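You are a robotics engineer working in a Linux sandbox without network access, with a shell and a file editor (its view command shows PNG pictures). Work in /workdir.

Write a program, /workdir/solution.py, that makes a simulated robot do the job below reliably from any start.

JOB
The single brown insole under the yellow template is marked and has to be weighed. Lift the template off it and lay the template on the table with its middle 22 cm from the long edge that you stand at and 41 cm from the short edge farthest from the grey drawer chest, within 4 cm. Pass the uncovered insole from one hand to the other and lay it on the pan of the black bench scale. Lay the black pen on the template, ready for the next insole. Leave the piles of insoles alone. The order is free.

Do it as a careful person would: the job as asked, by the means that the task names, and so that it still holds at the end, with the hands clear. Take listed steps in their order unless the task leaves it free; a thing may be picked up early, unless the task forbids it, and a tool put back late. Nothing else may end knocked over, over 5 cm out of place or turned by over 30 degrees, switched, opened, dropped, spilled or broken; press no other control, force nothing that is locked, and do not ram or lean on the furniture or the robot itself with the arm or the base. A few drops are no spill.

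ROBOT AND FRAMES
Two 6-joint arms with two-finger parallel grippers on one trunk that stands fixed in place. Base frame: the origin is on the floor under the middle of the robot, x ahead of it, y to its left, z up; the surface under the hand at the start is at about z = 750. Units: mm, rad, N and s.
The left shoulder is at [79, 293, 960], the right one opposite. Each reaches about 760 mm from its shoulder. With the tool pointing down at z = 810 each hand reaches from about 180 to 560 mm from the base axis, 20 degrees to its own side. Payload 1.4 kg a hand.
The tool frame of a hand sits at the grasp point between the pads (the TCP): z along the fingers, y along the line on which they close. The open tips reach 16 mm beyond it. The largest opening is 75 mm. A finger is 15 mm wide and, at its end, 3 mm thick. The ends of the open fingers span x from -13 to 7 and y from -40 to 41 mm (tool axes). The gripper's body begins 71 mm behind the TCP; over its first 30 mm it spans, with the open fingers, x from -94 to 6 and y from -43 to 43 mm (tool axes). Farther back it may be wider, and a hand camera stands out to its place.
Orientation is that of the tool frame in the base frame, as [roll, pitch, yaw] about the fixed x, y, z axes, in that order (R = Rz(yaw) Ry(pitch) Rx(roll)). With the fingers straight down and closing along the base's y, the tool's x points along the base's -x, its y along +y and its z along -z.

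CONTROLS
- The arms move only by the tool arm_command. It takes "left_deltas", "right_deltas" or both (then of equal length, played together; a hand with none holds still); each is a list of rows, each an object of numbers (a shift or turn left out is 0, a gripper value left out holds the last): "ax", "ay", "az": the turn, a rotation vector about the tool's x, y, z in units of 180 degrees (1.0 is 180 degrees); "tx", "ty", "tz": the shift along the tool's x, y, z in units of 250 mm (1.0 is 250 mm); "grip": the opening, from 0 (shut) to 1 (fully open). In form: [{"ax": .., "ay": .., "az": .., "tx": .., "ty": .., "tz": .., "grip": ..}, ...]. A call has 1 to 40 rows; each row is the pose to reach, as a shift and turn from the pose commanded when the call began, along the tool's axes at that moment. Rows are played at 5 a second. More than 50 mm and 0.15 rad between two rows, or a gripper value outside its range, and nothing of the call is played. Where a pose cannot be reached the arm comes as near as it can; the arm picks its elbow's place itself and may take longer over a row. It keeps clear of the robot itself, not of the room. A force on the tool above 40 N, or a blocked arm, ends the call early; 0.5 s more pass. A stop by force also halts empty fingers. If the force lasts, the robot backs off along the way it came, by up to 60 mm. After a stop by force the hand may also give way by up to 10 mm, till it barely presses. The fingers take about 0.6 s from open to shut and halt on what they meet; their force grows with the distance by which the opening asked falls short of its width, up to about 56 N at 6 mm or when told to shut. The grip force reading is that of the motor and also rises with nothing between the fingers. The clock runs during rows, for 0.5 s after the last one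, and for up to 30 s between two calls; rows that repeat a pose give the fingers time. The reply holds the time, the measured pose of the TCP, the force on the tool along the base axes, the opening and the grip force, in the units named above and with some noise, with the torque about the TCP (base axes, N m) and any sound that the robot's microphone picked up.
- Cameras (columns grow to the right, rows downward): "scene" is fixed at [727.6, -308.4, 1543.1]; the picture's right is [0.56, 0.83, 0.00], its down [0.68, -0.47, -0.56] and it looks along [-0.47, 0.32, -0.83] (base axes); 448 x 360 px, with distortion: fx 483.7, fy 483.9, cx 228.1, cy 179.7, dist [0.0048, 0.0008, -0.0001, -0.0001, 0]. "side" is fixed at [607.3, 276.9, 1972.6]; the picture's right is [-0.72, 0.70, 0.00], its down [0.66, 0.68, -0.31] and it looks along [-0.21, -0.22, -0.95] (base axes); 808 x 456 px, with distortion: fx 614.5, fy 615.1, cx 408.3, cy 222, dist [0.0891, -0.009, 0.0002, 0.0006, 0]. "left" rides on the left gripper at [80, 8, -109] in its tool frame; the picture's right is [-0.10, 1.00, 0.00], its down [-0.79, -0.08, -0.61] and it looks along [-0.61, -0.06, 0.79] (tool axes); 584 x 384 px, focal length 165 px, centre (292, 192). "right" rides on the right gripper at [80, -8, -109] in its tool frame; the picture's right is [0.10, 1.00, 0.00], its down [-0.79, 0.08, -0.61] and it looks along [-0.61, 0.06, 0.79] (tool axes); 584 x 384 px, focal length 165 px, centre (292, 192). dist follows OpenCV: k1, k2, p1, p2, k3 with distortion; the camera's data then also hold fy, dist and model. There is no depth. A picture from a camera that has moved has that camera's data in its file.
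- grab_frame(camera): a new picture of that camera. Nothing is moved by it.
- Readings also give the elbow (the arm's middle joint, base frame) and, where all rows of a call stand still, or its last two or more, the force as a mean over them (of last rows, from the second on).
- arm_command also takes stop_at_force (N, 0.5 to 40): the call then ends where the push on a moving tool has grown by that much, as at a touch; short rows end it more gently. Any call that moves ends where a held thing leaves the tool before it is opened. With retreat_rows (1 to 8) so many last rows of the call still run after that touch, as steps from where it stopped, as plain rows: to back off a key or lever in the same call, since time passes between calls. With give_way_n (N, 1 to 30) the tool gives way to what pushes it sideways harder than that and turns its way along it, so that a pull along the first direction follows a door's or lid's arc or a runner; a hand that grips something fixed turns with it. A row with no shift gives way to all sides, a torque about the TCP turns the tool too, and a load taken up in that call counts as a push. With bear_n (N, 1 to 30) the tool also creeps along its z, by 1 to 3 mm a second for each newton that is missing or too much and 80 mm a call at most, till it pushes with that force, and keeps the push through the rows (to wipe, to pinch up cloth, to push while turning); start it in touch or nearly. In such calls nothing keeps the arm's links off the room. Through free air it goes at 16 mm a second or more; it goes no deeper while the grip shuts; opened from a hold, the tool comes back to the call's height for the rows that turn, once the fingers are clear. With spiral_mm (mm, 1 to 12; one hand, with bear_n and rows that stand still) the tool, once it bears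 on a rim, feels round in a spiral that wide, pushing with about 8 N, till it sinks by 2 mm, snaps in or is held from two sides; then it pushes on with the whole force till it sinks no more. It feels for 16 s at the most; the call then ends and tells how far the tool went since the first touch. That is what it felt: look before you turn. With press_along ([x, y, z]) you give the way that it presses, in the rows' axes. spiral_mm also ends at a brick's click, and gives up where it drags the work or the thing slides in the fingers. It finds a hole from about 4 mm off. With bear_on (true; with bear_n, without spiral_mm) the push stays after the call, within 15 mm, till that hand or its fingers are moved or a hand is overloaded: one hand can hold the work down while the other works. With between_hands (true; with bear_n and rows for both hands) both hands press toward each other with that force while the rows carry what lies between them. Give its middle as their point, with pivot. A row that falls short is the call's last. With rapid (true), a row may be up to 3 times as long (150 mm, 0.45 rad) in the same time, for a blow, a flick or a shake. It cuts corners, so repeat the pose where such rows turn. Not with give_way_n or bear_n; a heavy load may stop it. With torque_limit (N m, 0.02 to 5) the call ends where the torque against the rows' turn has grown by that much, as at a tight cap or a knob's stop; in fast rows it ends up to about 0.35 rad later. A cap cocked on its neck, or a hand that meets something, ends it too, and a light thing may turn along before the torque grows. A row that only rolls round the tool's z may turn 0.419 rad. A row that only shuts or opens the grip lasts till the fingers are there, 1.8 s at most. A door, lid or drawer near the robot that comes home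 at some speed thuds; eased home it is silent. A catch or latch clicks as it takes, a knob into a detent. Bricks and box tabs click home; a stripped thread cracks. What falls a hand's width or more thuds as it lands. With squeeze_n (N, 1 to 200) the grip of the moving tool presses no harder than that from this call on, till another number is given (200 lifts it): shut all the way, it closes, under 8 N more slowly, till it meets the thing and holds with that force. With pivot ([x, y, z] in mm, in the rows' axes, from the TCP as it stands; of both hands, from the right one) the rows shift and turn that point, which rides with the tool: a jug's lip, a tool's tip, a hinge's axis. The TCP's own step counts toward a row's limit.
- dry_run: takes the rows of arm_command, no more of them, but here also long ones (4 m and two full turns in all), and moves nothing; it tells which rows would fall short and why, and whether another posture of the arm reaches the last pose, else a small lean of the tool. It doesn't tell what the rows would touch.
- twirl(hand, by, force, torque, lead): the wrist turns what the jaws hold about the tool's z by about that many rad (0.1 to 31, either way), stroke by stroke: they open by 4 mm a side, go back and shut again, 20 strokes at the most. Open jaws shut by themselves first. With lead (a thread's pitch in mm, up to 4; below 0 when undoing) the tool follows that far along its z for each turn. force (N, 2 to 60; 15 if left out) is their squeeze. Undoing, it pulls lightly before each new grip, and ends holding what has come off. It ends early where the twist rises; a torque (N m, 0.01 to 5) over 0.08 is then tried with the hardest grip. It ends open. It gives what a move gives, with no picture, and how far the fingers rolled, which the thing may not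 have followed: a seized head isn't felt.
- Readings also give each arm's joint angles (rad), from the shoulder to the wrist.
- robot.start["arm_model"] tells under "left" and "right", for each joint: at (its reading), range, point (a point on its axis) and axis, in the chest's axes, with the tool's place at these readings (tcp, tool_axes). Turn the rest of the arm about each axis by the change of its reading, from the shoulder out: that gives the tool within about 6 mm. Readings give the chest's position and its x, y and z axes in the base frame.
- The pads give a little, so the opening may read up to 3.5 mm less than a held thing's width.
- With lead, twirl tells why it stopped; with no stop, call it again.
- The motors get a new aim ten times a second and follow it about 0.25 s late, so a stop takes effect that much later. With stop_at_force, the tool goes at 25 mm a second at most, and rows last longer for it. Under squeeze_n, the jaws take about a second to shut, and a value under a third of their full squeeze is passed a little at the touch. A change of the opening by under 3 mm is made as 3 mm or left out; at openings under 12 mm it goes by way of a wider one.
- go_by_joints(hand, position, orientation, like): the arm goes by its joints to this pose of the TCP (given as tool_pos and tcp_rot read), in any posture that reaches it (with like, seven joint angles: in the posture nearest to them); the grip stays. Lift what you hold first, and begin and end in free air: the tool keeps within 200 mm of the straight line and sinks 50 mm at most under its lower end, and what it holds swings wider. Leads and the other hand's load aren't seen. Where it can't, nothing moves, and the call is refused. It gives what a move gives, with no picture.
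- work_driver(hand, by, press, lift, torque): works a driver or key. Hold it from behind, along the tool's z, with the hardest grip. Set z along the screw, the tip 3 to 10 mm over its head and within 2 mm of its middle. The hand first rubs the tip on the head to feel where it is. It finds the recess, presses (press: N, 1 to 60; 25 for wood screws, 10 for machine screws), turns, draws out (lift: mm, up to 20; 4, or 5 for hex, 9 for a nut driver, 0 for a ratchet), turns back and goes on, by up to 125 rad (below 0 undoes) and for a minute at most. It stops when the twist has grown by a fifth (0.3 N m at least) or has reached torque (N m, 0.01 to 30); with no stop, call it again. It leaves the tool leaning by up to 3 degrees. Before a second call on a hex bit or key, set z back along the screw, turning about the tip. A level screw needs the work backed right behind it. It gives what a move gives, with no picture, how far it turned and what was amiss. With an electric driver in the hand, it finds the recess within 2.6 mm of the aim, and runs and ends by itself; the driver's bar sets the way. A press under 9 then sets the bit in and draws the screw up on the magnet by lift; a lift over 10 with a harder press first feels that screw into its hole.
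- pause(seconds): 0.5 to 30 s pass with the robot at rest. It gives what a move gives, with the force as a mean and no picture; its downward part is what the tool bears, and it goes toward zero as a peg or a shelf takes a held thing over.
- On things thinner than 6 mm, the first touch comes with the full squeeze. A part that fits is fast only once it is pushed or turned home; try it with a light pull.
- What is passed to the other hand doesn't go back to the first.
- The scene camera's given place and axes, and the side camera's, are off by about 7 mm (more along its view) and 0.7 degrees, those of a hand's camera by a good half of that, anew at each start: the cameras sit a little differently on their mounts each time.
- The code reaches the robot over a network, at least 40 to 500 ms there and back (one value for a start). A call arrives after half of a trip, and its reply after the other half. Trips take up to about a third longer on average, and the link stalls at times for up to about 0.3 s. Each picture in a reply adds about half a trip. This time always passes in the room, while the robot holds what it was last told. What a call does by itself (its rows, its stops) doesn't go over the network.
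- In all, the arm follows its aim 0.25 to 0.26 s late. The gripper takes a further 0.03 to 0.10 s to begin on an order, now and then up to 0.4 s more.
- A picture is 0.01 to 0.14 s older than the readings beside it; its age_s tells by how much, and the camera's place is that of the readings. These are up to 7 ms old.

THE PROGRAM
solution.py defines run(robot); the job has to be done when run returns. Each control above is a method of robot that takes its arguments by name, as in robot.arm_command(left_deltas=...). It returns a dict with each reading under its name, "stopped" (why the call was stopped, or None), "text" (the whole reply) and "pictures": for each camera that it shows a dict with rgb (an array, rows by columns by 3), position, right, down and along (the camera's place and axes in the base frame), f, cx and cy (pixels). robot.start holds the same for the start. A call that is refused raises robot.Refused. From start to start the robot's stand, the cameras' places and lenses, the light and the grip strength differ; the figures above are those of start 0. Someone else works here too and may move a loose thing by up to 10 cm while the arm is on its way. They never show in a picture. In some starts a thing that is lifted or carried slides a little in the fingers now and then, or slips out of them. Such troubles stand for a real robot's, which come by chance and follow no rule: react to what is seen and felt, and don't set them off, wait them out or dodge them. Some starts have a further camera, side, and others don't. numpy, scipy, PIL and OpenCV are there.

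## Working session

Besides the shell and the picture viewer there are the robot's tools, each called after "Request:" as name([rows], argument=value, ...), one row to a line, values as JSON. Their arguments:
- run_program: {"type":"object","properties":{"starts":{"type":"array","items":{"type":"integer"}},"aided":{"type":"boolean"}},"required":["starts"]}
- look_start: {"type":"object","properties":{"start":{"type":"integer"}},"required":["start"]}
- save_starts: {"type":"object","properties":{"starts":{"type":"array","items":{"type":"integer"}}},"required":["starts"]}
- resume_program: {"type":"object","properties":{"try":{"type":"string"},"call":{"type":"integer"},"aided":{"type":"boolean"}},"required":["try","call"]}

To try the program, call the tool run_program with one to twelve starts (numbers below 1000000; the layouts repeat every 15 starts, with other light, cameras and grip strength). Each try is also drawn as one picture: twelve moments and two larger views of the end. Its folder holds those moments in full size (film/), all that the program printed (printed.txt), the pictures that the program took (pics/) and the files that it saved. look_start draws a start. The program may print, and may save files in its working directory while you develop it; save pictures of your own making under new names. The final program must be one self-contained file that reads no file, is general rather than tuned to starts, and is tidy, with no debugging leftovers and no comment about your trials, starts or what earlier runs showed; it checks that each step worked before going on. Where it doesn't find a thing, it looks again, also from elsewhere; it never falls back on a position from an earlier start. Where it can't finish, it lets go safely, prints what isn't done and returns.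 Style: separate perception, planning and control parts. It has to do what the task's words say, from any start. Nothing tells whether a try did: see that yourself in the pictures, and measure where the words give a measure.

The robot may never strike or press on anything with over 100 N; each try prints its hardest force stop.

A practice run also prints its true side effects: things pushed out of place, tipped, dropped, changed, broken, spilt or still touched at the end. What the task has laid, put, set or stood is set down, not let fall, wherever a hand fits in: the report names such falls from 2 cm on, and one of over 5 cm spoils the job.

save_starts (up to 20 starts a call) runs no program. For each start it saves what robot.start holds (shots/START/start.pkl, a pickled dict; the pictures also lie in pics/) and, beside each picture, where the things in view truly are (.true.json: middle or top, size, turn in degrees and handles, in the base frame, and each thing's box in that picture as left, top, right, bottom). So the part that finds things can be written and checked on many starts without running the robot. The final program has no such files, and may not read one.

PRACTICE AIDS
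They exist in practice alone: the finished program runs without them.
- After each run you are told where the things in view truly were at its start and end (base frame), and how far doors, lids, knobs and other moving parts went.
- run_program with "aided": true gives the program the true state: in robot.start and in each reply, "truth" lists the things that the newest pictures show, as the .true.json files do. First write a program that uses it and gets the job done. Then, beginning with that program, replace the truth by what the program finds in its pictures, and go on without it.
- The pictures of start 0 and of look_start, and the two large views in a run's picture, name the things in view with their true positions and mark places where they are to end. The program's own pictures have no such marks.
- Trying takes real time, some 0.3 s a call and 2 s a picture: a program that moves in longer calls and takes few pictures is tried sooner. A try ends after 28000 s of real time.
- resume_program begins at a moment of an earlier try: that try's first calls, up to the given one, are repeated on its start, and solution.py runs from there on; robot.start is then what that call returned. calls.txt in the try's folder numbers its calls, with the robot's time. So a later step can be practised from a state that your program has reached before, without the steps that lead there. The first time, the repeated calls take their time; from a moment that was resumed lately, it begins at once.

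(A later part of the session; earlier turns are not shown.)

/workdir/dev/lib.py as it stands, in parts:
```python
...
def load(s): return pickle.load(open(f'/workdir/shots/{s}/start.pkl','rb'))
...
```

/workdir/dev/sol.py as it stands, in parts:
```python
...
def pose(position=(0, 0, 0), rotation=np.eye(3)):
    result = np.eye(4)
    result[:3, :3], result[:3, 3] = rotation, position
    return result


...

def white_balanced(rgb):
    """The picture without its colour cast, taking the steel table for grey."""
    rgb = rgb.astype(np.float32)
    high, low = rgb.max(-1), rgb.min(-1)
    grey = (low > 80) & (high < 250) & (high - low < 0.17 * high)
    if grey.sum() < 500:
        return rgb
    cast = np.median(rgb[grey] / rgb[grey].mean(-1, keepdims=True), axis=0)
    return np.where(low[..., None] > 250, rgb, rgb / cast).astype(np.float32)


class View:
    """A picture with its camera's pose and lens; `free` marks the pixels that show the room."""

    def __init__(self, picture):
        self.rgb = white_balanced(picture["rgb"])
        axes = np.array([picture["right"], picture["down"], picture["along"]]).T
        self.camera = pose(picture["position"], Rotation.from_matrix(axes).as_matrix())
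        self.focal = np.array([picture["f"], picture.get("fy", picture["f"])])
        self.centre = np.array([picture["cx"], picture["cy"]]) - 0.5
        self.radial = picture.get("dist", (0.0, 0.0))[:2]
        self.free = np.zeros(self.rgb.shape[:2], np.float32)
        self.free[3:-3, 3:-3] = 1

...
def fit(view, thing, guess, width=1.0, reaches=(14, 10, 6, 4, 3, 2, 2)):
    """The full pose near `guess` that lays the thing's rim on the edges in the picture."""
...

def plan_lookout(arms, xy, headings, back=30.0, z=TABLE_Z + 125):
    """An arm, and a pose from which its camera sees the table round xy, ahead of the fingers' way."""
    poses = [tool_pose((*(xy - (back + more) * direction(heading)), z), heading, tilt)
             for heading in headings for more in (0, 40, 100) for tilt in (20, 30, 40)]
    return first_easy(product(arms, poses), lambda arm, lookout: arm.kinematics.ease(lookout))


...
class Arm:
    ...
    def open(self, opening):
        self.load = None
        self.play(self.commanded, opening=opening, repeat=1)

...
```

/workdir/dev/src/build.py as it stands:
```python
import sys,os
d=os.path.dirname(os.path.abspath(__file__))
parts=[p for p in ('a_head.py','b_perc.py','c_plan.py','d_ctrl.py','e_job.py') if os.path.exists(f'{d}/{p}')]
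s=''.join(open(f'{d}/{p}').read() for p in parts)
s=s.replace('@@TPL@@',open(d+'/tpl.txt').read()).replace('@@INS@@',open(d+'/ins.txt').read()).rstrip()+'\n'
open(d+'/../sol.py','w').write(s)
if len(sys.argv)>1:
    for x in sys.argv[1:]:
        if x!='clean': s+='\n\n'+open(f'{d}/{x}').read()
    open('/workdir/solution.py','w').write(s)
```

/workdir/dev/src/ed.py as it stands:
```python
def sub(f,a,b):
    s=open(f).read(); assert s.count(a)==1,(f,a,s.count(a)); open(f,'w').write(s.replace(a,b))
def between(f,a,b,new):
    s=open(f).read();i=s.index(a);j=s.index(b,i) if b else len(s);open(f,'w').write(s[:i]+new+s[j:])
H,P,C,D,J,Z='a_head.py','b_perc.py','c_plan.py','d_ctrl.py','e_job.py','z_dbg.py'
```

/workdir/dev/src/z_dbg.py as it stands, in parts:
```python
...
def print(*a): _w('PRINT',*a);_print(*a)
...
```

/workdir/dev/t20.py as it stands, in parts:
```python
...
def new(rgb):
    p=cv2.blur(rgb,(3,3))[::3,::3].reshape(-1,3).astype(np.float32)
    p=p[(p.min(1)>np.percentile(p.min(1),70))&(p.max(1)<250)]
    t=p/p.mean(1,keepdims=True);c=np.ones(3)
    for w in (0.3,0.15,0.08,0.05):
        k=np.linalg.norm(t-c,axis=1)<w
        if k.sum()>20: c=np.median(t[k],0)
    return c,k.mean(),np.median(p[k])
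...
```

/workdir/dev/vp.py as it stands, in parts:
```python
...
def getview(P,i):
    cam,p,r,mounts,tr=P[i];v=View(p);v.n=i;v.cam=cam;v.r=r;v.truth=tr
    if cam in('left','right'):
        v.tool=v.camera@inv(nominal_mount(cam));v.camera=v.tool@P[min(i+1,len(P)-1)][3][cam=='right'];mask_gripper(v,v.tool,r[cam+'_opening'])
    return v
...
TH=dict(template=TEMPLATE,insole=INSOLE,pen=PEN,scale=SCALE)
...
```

Request:
save_starts(starts=[1020,1021,1022,1023,1024,1025,1026,1027,1028,1029,1030,1031,1032,1033,1034,1035,1036,1037,1038,1039])

```text
shots/1020: start.pkl, pics/000_scene.true.json, pics/000_right.true.json, pics/000_left.true.json, pics/000_side.true.json
shots/1021: start.pkl, pics/000_scene.true.json, pics/000_right.true.json, pics/000_left.true.json, pics/000_side.true.json
shots/1022: start.pkl, pics/000_scene.true.json, pics/000_right.true.json, pics/000_left.true.json, pics/000_side.true.json
shots/1023: start.pkl, pics/000_scene.true.json, pics/000_right.true.json, pics/000_left.true.json, pics/000_side.true.json
shots/1024: start.pkl, pics/000_scene.true.json, pics/000_right.true.json, pics/000_left.true.json, pics/000_side.true.json
shots/1025: start.pkl, pics/000_scene.true.json, pics/000_right.true.json, pics/000_left.true.json, pics/000_side.true.json
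shots/1026: start.pkl, pics/000_scene.true.json, pics/000_right.true.json, pics/000_left.true.json, pics/000_side.true.json
shots/1027: start.pkl, pics/000_scene.true.json, pics/000_right.true.json, pics/000_left.true.json, pics/000_side.true.json
shots/1028: start.pkl, pics/000_scene.true.json, pics/000_right.true.json, pics/000_left.true.json, pics/000_side.true.json
shots/1029: start.pkl, pics/000_scene.true.json, pics/000_right.true.json, pics/000_left.true.json, pics/000_side.true.json
shots/1030: start.pkl, pics/000_scene.true.json, pics/000_right.true.json, pics/000_left.true.json, pics/000_side.true.json
shots/1031: start.pkl, pics/000_scene.true.json, pics/000_right.true.json, pics/000_left.true.json, pics/000_side.true.json
shots/1032: start.pkl, pics/000_scene.true.json, pics/000_right.true.json, pics/000_left.true.json, pics/000_side.true.json
shots/1033: start.pkl, pics/000_scene.true.json, pics/000_right.true.json, pics/000_left.true.json, pics/000_side.true.json
shots/1034: start.pkl, pics/000_scene.true.json, pics/000_right.true.json, pics/000_left.true.json, pics/000_side.true.json
shots/1035: start.pkl, pics/000_scene.true.json, pics/000_right.true.json, pics/000_left.true.json, pics/000_side.true.json
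shots/1036: start.pkl, pics/000_scene.true.json, pics/000_right.true.json, pics/000_left.true.json, pics/000_side.true.json
shots/1037: start.pkl, pics/000_scene.true.json, pics/000_right.true.json, pics/000_left.true.json, pics/000_side.true.json
shots/1038: start.pkl, pics/000_scene.true.json, pics/000_right.true.json, pics/000_left.true.json, pics/000_side.true.json
shots/1039: start.pkl, pics/000_scene.true.json, pics/000_right.true.json, pics/000_left.true.json, pics/000_side.true.json
```

Request:
save_starts(starts=[1040,1041,1042,1043,1044,1045,1046,1047,1048,1049,1050,1051,1052,1053,1054,1055,1056,1057,1058,1059])

```text
shots/1040: start.pkl, pics/000_scene.true.json, pics/000_right.true.json, pics/000_left.true.json, pics/000_side.true.json
shots/1041: start.pkl, pics/000_scene.true.json, pics/000_right.true.json, pics/000_left.true.json, pics/000_side.true.json
shots/1042: start.pkl, pics/000_scene.true.json, pics/000_right.true.json, pics/000_left.true.json, pics/000_side.true.json
shots/1043: start.pkl, pics/000_scene.true.json, pics/000_right.true.json, pics/000_left.true.json, pics/000_side.true.json
shots/1044: start.pkl, pics/000_scene.true.json, pics/000_right.true.json, pics/000_left.true.json, pics/000_side.true.json
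shots/1045: start.pkl, pics/000_scene.true.json, pics/000_right.true.json, pics/000_left.true.json, pics/000_side.true.json
shots/1046: start.pkl, pics/000_scene.true.json, pics/000_right.true.json, pics/000_left.true.json, pics/000_side.true.json
shots/1047: start.pkl, pics/000_scene.true.json, pics/000_right.true.json, pics/000_left.true.json, pics/000_side.true.json
shots/1048: start.pkl, pics/000_scene.true.json, pics/000_right.true.json, pics/000_left.true.json, pics/000_side.true.json
shots/1049: start.pkl, pics/000_scene.true.json, pics/000_right.true.json, pics/000_left.true.json, pics/000_side.true.json
shots/1050: start.pkl, pics/000_scene.true.json, pics/000_right.true.json, pics/000_left.true.json, pics/000_side.true.json
shots/1051: start.pkl, pics/000_scene.true.json, pics/000_right.true.json, pics/000_left.true.json, pics/000_side.true.json
shots/1052: start.pkl, pics/000_scene.true.json, pics/000_right.true.json, pics/000_left.true.json, pics/000_side.true.json
shots/1053: start.pkl, pics/000_scene.true.json, pics/000_right.true.json, pics/000_left.true.json, pics/000_side.true.json
shots/1054: start.pkl, pics/000_scene.true.json, pics/000_right.true.json, pics/000_left.true.json, pics/000_side.true.json
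shots/1055: start.pkl, pics/000_scene.true.json, pics/000_right.true.json, pics/000_left.true.json, pics/000_side.true.json
shots/1056: start.pkl, pics/000_scene.true.json, pics/000_right.true.json, pics/000_left.true.json, pics/000_side.true.json
shots/1057: start.pkl, pics/000_scene.true.json, pics/000_right.true.json, pics/000_left.true.json, pics/000_side.true.json
shots/1058: start.pkl, pics/000_scene.true.json, pics/000_right.true.json, pics/000_left.true.json, pics/000_side.true.json
shots/1059: start.pkl, pics/000_scene.true.json, pics/000_right.true.json, pics/000_left.true.json, pics/000_side.true.json
```

Request:
save_starts(starts=[1060,1061,1062,1063,1064,1065,1066,1067,1068,1069,1070,1071,1072,1073,1074,1075,1076,1077,1078,1079])

```text
shots/1060: start.pkl, pics/000_scene.true.json, pics/000_right.true.json, pics/000_left.true.json, pics/000_side.true.json
shots/1061: start.pkl, pics/000_scene.true.json, pics/000_right.true.json, pics/000_left.true.json, pics/000_side.true.json
shots/1062: start.pkl, pics/000_scene.true.json, pics/000_right.true.json, pics/000_left.true.json, pics/000_side.true.json
shots/1063: start.pkl, pics/000_scene.true.json, pics/000_right.true.json, pics/000_left.true.json, pics/000_side.true.json
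shots/1064: start.pkl, pics/000_scene.true.json, pics/000_right.true.json, pics/000_left.true.json, pics/000_side.true.json
shots/1065: start.pkl, pics/000_scene.true.json, pics/000_right.true.json, pics/000_left.true.json, pics/000_side.true.json
shots/1066: start.pkl, pics/000_scene.true.json, pics/000_right.true.json, pics/000_left.true.json, pics/000_side.true.json
shots/1067: start.pkl, pics/000_scene.true.json, pics/000_right.true.json, pics/000_left.true.json, pics/000_side.true.json
shots/1068: start.pkl, pics/000_scene.true.json, pics/000_right.true.json, pics/000_left.true.json, pics/000_side.true.json
shots/1069: start.pkl, pics/000_scene.true.json, pics/000_right.true.json, pics/000_left.true.json, pics/000_side.true.json
shots/1070: start.pkl, pics/000_scene.true.json, pics/000_right.true.json, pics/000_left.true.json, pics/000_side.true.json
shots/1071: start.pkl, pics/000_scene.true.json, pics/000_right.true.json, pics/000_left.true.json, pics/000_side.true.json
shots/1072: start.pkl, pics/000_scene.true.json, pics/000_right.true.json, pics/000_left.true.json, pics/000_side.true.json
shots/1073: start.pkl, pics/000_scene.true.json, pics/000_right.true.json, pics/000_left.true.json, pics/000_side.true.json
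shots/1074: start.pkl, pics/000_scene.true.json, pics/000_right.true.json, pics/000_left.true.json, pics/000_side.true.json
shots/1075: start.pkl, pics/000_scene.true.json, pics/000_right.true.json, pics/000_left.true.json, pics/000_side.true.json
shots/1076: start.pkl, pics/000_scene.true.json, pics/000_right.true.json, pics/000_left.true.json, pics/000_side.true.json
shots/1077: start.pkl, pics/000_scene.true.json, pics/000_right.true.json, pics/000_left.true.json, pics/000_side.true.json
shots/1078: start.pkl, pics/000_scene.true.json, pics/000_right.true.json, pics/000_left.true.json, pics/000_side.true.json
shots/1079: start.pkl, pics/000_scene.true.json, pics/000_right.true.json, pics/000_left.true.json, pics/000_side.true.json
```

Request:
save_starts(starts=[1080,1081,1082,1083,1084,1085,1086,1087,1088,1089,1090,1091,1092,1093,1094,1095,1096,1097,1098,1099])

```text
shots/1080: start.pkl, pics/000_scene.true.json, pics/000_right.true.json, pics/000_left.true.json, pics/000_side.true.json
shots/1081: start.pkl, pics/000_scene.true.json, pics/000_right.true.json, pics/000_left.true.json, pics/000_side.true.json
shots/1082: start.pkl, pics/000_scene.true.json, pics/000_right.true.json, pics/000_left.true.json, pics/000_side.true.json
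shots/1083: start.pkl, pics/000_scene.true.json, pics/000_right.true.json, pics/000_left.true.json, pics/000_side.true.json
shots/1084: start.pkl, pics/000_scene.true.json, pics/000_right.true.json, pics/000_left.true.json, pics/000_side.true.json
shots/1085: start.pkl, pics/000_scene.true.json, pics/000_right.true.json, pics/000_left.true.json, pics/000_side.true.json
shots/1086: start.pkl, pics/000_scene.true.json, pics/000_right.true.json, pics/000_left.true.json, pics/000_side.true.json
shots/1087: start.pkl, pics/000_scene.true.json, pics/000_right.true.json, pics/000_left.true.json, pics/000_side.true.json
shots/1088: start.pkl, pics/000_scene.true.json, pics/000_right.true.json, pics/000_left.true.json, pics/000_side.true.json
shots/1089: start.pkl, pics/000_scene.true.json, pics/000_right.true.json, pics/000_left.true.json, pics/000_side.true.json
shots/1090: start.pkl, pics/000_scene.true.json, pics/000_right.true.json, pics/000_left.true.json, pics/000_side.true.json
shots/1091: start.pkl, pics/000_scene.true.json, pics/000_right.true.json, pics/000_left.true.json, pics/000_side.true.json
shots/1092: start.pkl, pics/000_scene.true.json, pics/000_right.true.json, pics/000_left.true.json, pics/000_side.true.json
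shots/1093: start.pkl, pics/000_scene.true.json, pics/000_right.true.json, pics/000_left.true.json, pics/000_side.true.json
shots/1094: start.pkl, pics/000_scene.true.json, pics/000_right.true.json, pics/000_left.true.json, pics/000_side.true.json
shots/1095: start.pkl, pics/000_scene.true.json, pics/000_right.true.json, pics/000_left.true.json, pics/000_side.true.json
shots/1096: start.pkl, pics/000_scene.true.json, pics/000_right.true.json, pics/000_left.true.json, pics/000_side.true.json
shots/1097: start.pkl, pics/000_scene.true.json, pics/000_right.true.json, pics/000_left.true.json, pics/000_side.true.json
shots/1098: start.pkl, pics/000_scene.true.json, pics/000_right.true.json, pics/000_left.true.json, pics/000_side.true.json
shots/1099: start.pkl, pics/000_scene.true.json, pics/000_right.true.json, pics/000_left.true.json, pics/000_side.true.json
```

```bash
cd /workdir/dev; cat > t21.py <<'E'
import glob,pickle,numpy as np,cv2
np.set_printoptions(precision=2,suppress=True,linewidth=200)
exec(open('t20.py').read().split('for d in')[0])
R=[]
for d in sorted(glob.glob('/workdir/shots/*'),key=lambda d:int(d.split('/')[-1])):
    S=pickle.load(open(d+'/start.pkl','rb'))
    for cam,p in S['pictures'].items():
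        im=p['rgb'];c,k,lv=new(im);g=im.astype(np.float32).mean(-1)
        hp=g-cv2.medianBlur(g,3);grain=np.percentile(abs(g-cv2.blur(g,(3,3))),50)
        gm=np.hypot(*np.gradient(g));gm2=np.hypot(*np.gradient(cv2.GaussianBlur(g,(0,0),1.5)))
        sharp=np.percentile(gm,99.5)/np.percentile(gm2,99.5)
        R.append((int(d.split('/')[-1]),cam,*c,lv,grain,sharp,(im.min(-1)>250).mean(),g.mean()))
    if 'side' not in S['pictures']: print('noside',d)
pickle.dump(R,open('out/camstat.pkl','wb'))
for cam in('left','right','scene','side'):
    r=[x for x in R if x[1]==cam];A=np.array([x[2:] for x in r]);n=np.array([x[0] for x in r])
    print(cam,len(r))
    for j,name in enumerate('r g b level grain sharp sat mean'.split()):
        o=np.argsort(A[:,j]);print('  ',name,'med %.2f'%np.median(A[:,j]),'low',[(n[i],round(A[i,j],2)) for i in o[:3]],'high',[(n[i],round(A[i,j],2)) for i in o[-3:]])
E
python3 t21.py | sed 's/np.int64//g;s/np.float64//g;s/((/(/g;s/), (/ /g;s/))/)/g'
```

```text
left 140
   r med 1.02 low [(1096 0.93) 1099 0.94) 1082 0.96)] high [(36 1.09) 1009 1.09) 1020 1.1)]
   g med 1.00 low [(1083 0.97) 1008 0.98) 1057 0.98)] high [(1030 1.02) 1098 1.02) 1076 1.03)]
   b med 0.98 low [(1020 0.91) 15 0.91) 36 0.91)] high [(1082 1.05) 1099 1.06) 1096 1.06)]
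   level med 137.00 low [(1004 89.5) 1041 91.0) 1069 92.0)] high [(4 197.0) 1011 198.0) 1088 204.0)]
   grain med 0.81 low [(21 0.48) 1024 0.48) 1094 0.48)] high [(0 1.67) 1071 1.7) 1000 1.7)]
   sharp med 2.10 low [(1044 1.5) 1045 1.52) 1078 1.52)] high [(1001 2.79) 1017 2.86) 4 2.93)]
   sat med 0.00 low [(5 0.0) 13 0.0) 10 0.0)] high [(24 0.02) 1013 0.02) 1011 0.04)]
   mean med 68.23 low [(1036 46.37) 31 48.38) 1041 49.37)] high [(1020 92.26) 1011 94.38) 1000 95.75)]
right 140
   r med 1.02 low [(11 0.93) 1051 0.94) 1082 0.95)] high [(1097 1.1) 1094 1.11) 1085 1.12)]
   g med 1.00 low [(1083 0.98) 1074 0.98) 1080 0.98)] high [(1047 1.02) 11 1.02) 34 1.02)]
   b med 0.98 low [(1085 0.88) 1094 0.88) 1097 0.9)] high [(1051 1.05) 11 1.06) 1082 1.06)]
   level med 140.00 low [(1089 104.0) 1067 106.0) 38 109.0)] high [(1014 176.0) 1040 178.0) 4 190.0)]
   grain med 0.85 low [(38 0.41) 12 0.44) 1052 0.44)] high [(1090 1.52) 1095 1.59) 1055 1.63)]
   sharp med 2.01 low [(12 1.54) 38 1.55) 1040 1.56)] high [(1003 2.82) 1055 2.86) 1034 2.9)]
   sat med 0.00 low [(0 0.0) 1 0.0) 3 0.0)] high [(4 0.02) 30 0.02) 35 0.02)]
   mean med 77.02 low [(1089 56.14) 38 58.37) 1067 59.49)] high [(1040 101.79) 30 102.14) 4 108.06)]
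scene 140
   r med 1.03 low [(4 0.95) 6 0.95) 1055 0.96)] high [(36 1.09) 1094 1.09) 15 1.11)]
   g med 1.00 low [(1093 0.98) 1018 0.98) 1074 0.99)] high [(6 1.02) 1032 1.02) 1055 1.03)]
   b med 0.97 low [(15 0.9) 1094 0.91) 36 0.92)] high [(1018 1.04) 1058 1.04) 4 1.05)]
   level med 157.00 low [(22 120.0) 1036 120.0) 1033 121.0)] high [(1081 196.0) 10 200.0) 1088 201.0)]
   grain med 0.96 low [(39 0.52) 1030 0.52) 1022 0.56)] high [(35 1.7) 1060 1.74) 1020 2.04)]
   sharp med 2.13 low [(1056 1.66) 1083 1.8) 1041 1.82)] high [(1016 2.55) 1032 2.58) 1091 2.62)]
   sat med 0.00 low [(0 0.0) 1 0.0) 3 0.0)] high [(1088 0.03) 1086 0.03) 1041 0.04)]
   mean med 87.92 low [(1051 69.79) 1036 71.05) 5 72.44)] high [(15 110.14) 1013 113.81) 1088 117.83)]
side 140
   r med 1.02 low [(4 0.96) 1018 0.96) 1087 0.97)] high [(36 1.09) 29 1.09) 1001 1.1)]
   g med 1.00 low [(1089 0.98) 1083 0.98) 29 0.98)] high [(1094 1.02) 1047 1.02) 1030 1.02)]
   b med 0.97 low [(1085 0.91) 1001 0.91) 32 0.91)] high [(4 1.04) 1011 1.04) 1018 1.05)]
   level med 170.00 low [(1041 131.0) 1033 137.0) 1036 138.0)] high [(1002 200.0) 1000 203.0) 1068 216.0)]
   grain med 0.89 low [(1035 0.48) 18 0.52) 1001 0.52)] high [(31 1.56) 1045 1.56) 20 1.59)]
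   sharp med 2.00 low [(1085 1.67) 1004 1.71) 1051 1.72)] high [(1077 2.36) 7 2.41) 16 2.44)]
   sat med 0.00 low [(3 0.0) 10 0.0) 14 0.0)] high [(30 0.06) 1079 0.06) 1068 0.08)]
   mean med 95.01 low [(1094 71.73) 1036 76.12) 1008 76.77)] high [(1002 118.24) 4 119.22) 1079 121.42)]
```

```bash
cd /workdir/dev/src; python3 - <<'E'
from ed import *
between(P,'def white_balanced(rgb):','class View:','''def balanced(rgb):
    """The picture without its colour cast and at a set exposure, taking the steel table for pale grey."""
    rgb = rgb.astype(np.float32)
    pixels = cv2.blur(rgb, (3, 3))[::3, ::3].reshape(-1, 3) + 1
    pale = pixels[pixels.min(1) >= np.percentile(pixels.min(1), 70)]
    tints, cast = pale / pale.mean(1, keepdims=True), np.ones(3)
    for tolerance in (0.3, 0.15, 0.08, 0.05):
        alike = (norm(tints - cast, axis=1) < tolerance) & (pale.max(1) < 250)
        if alike.sum() > 20:
            cast = np.median(tints[alike], axis=0)
    gain = np.clip(GAIN / np.median(pale), 0.75, 1.5) if GAIN else 1
    return (gain * np.where(rgb.min(-1, keepdims=True) > 250, rgb, rgb / cast)).astype(np.float32)
GAIN=150

''')
sub(P,'white_balanced(picture','balanced(picture')
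E
python3 build.py; cd ..; cat > t22.py <<'E'
import glob,sys,pickle,numpy as np
import sol
from vp import *
from multiprocessing import Pool
def one(d):
    L,P=pickle.load(open(d+'/log.pkl','rb'));out=[]
    seen=set()
    for l in L:
        if l[5] is l[4] or l[6]<0.1: continue
        if l[6]<.6 and not (d.endswith('115') and P[l[1]][0]=='right'): continue
        if (l[1],l[2]) in seen: continue
        seen.add((l[1],l[2]));row=[]
        for g,scale in((0,1),(150,1),(0,.65),(150,.65)):
            sol.GAIN=g
            P2=list(P);c,p,r,m,t=P[l[1]];p=dict(p);p['rgb']=(p['rgb']*scale).astype(np.uint8);P2[l[1]]=(c,p,r,m,t)
            v=getview(P2,l[1]);v.camera=l[3]
            f=fit(v,TH[l[2]],l[5],l[7],(6,4,3,2,2));row+=[f.quality,norm(f.pose[:3,3]-l[5][:3,3])]
        out.append((d[-3:],l[2],l[6],*row))
    return out
R=sum(Pool(8).map(one,sorted(glob.glob('/workdir/runs/023*'))),[])
np.set_printoptions(precision=2,suppress=True,linewidth=200)
for n in TH:
    A=np.array([r[2:] for r in R if r[1]==n and r[2]>.6]);print(n,len(A),'mean',A.mean(0),'\n   p5 ',np.percentile(A,3,axis=0),'\n   p97',np.percentile(A,97,axis=0))
for r in R:
    if r[2]<.6: print(r[:2],np.array(r[2:]))
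E
nproc; time python3 t22.py
```

```text
2
template 166 mean [0.96 0.96 0.95 0.96 0.98 0.96 1.12 0.96 0.99] 
   p5  [0.86 0.86 0.   0.86 0.01 0.88 0.04 0.87 0.02] 
   p97 [1.   1.   4.26 1.   4.27 1.   4.18 1.   4.06]
insole 221 mean [0.89 0.89 1.25 0.89 1.25 0.88 1.2  0.89 1.26] 
   p5  [0.73 0.72 0.01 0.72 0.02 0.67 0.05 0.72 0.02] 
   p97 [1.   1.   5.65 1.   5.61 1.   4.71 1.   5.66]
pen 90 mean [0.91 0.91 0.79 0.91 0.83 0.91 0.91 0.91 0.8 ] 
   p5  [0.76 0.73 0.07 0.73 0.07 0.75 0.07 0.75 0.09] 
   p97 [0.99 1.   2.39 1.   2.74 1.   2.78 1.   2.39]
scale 27 mean [0.72 0.72 0.3  0.72 0.31 0.7  0.39 0.72 0.31] 
   p5  [0.61 0.61 0.   0.61 0.   0.61 0.02 0.61 0.  ] 
   p97 [0.88 0.88 2.21 0.88 2.19 0.87 1.64 0.88 2.18]
('115', 'insole') [0.12 0.86 5.8  0.86 6.32 0.83 4.58 0.84 5.54]
('115', 'insole') [ 0.12  0.41 36.48  0.37 35.61  0.38 38.48  0.4  37.25]
real	0m33.358s
user	1m1.878s
sys	0m0.914s
```

```bash
cd /workdir/dev/src; python3 - <<'E'
from ed import *
sub(P,'    gain = np.clip(GAIN / np.median(pale), 0.75, 1.5) if GAIN else 1\n','    gain = np.clip(150 / np.median(pale), 0.75, 1.5)\n')
sub(P,'GAIN=150\n','\n')
sub(C,'back=30.0','back=55.0')
E
grep -n "def balanced" -A18 b_perc.py | tail -8; python3 build.py z_dbg.py
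```

```text
22-    return (gain * np.where(rgb.min(-1, keepdims=True) > 250, rgb, rgb / cast)).astype(np.float32)
23-
24-
25-class View:
26-    """A picture with its camera's pose and lens; `free` marks the pixels that show the room."""
27-
28-    def __init__(self, picture):
29-        self.rgb = balanced(picture["rgb"])
```

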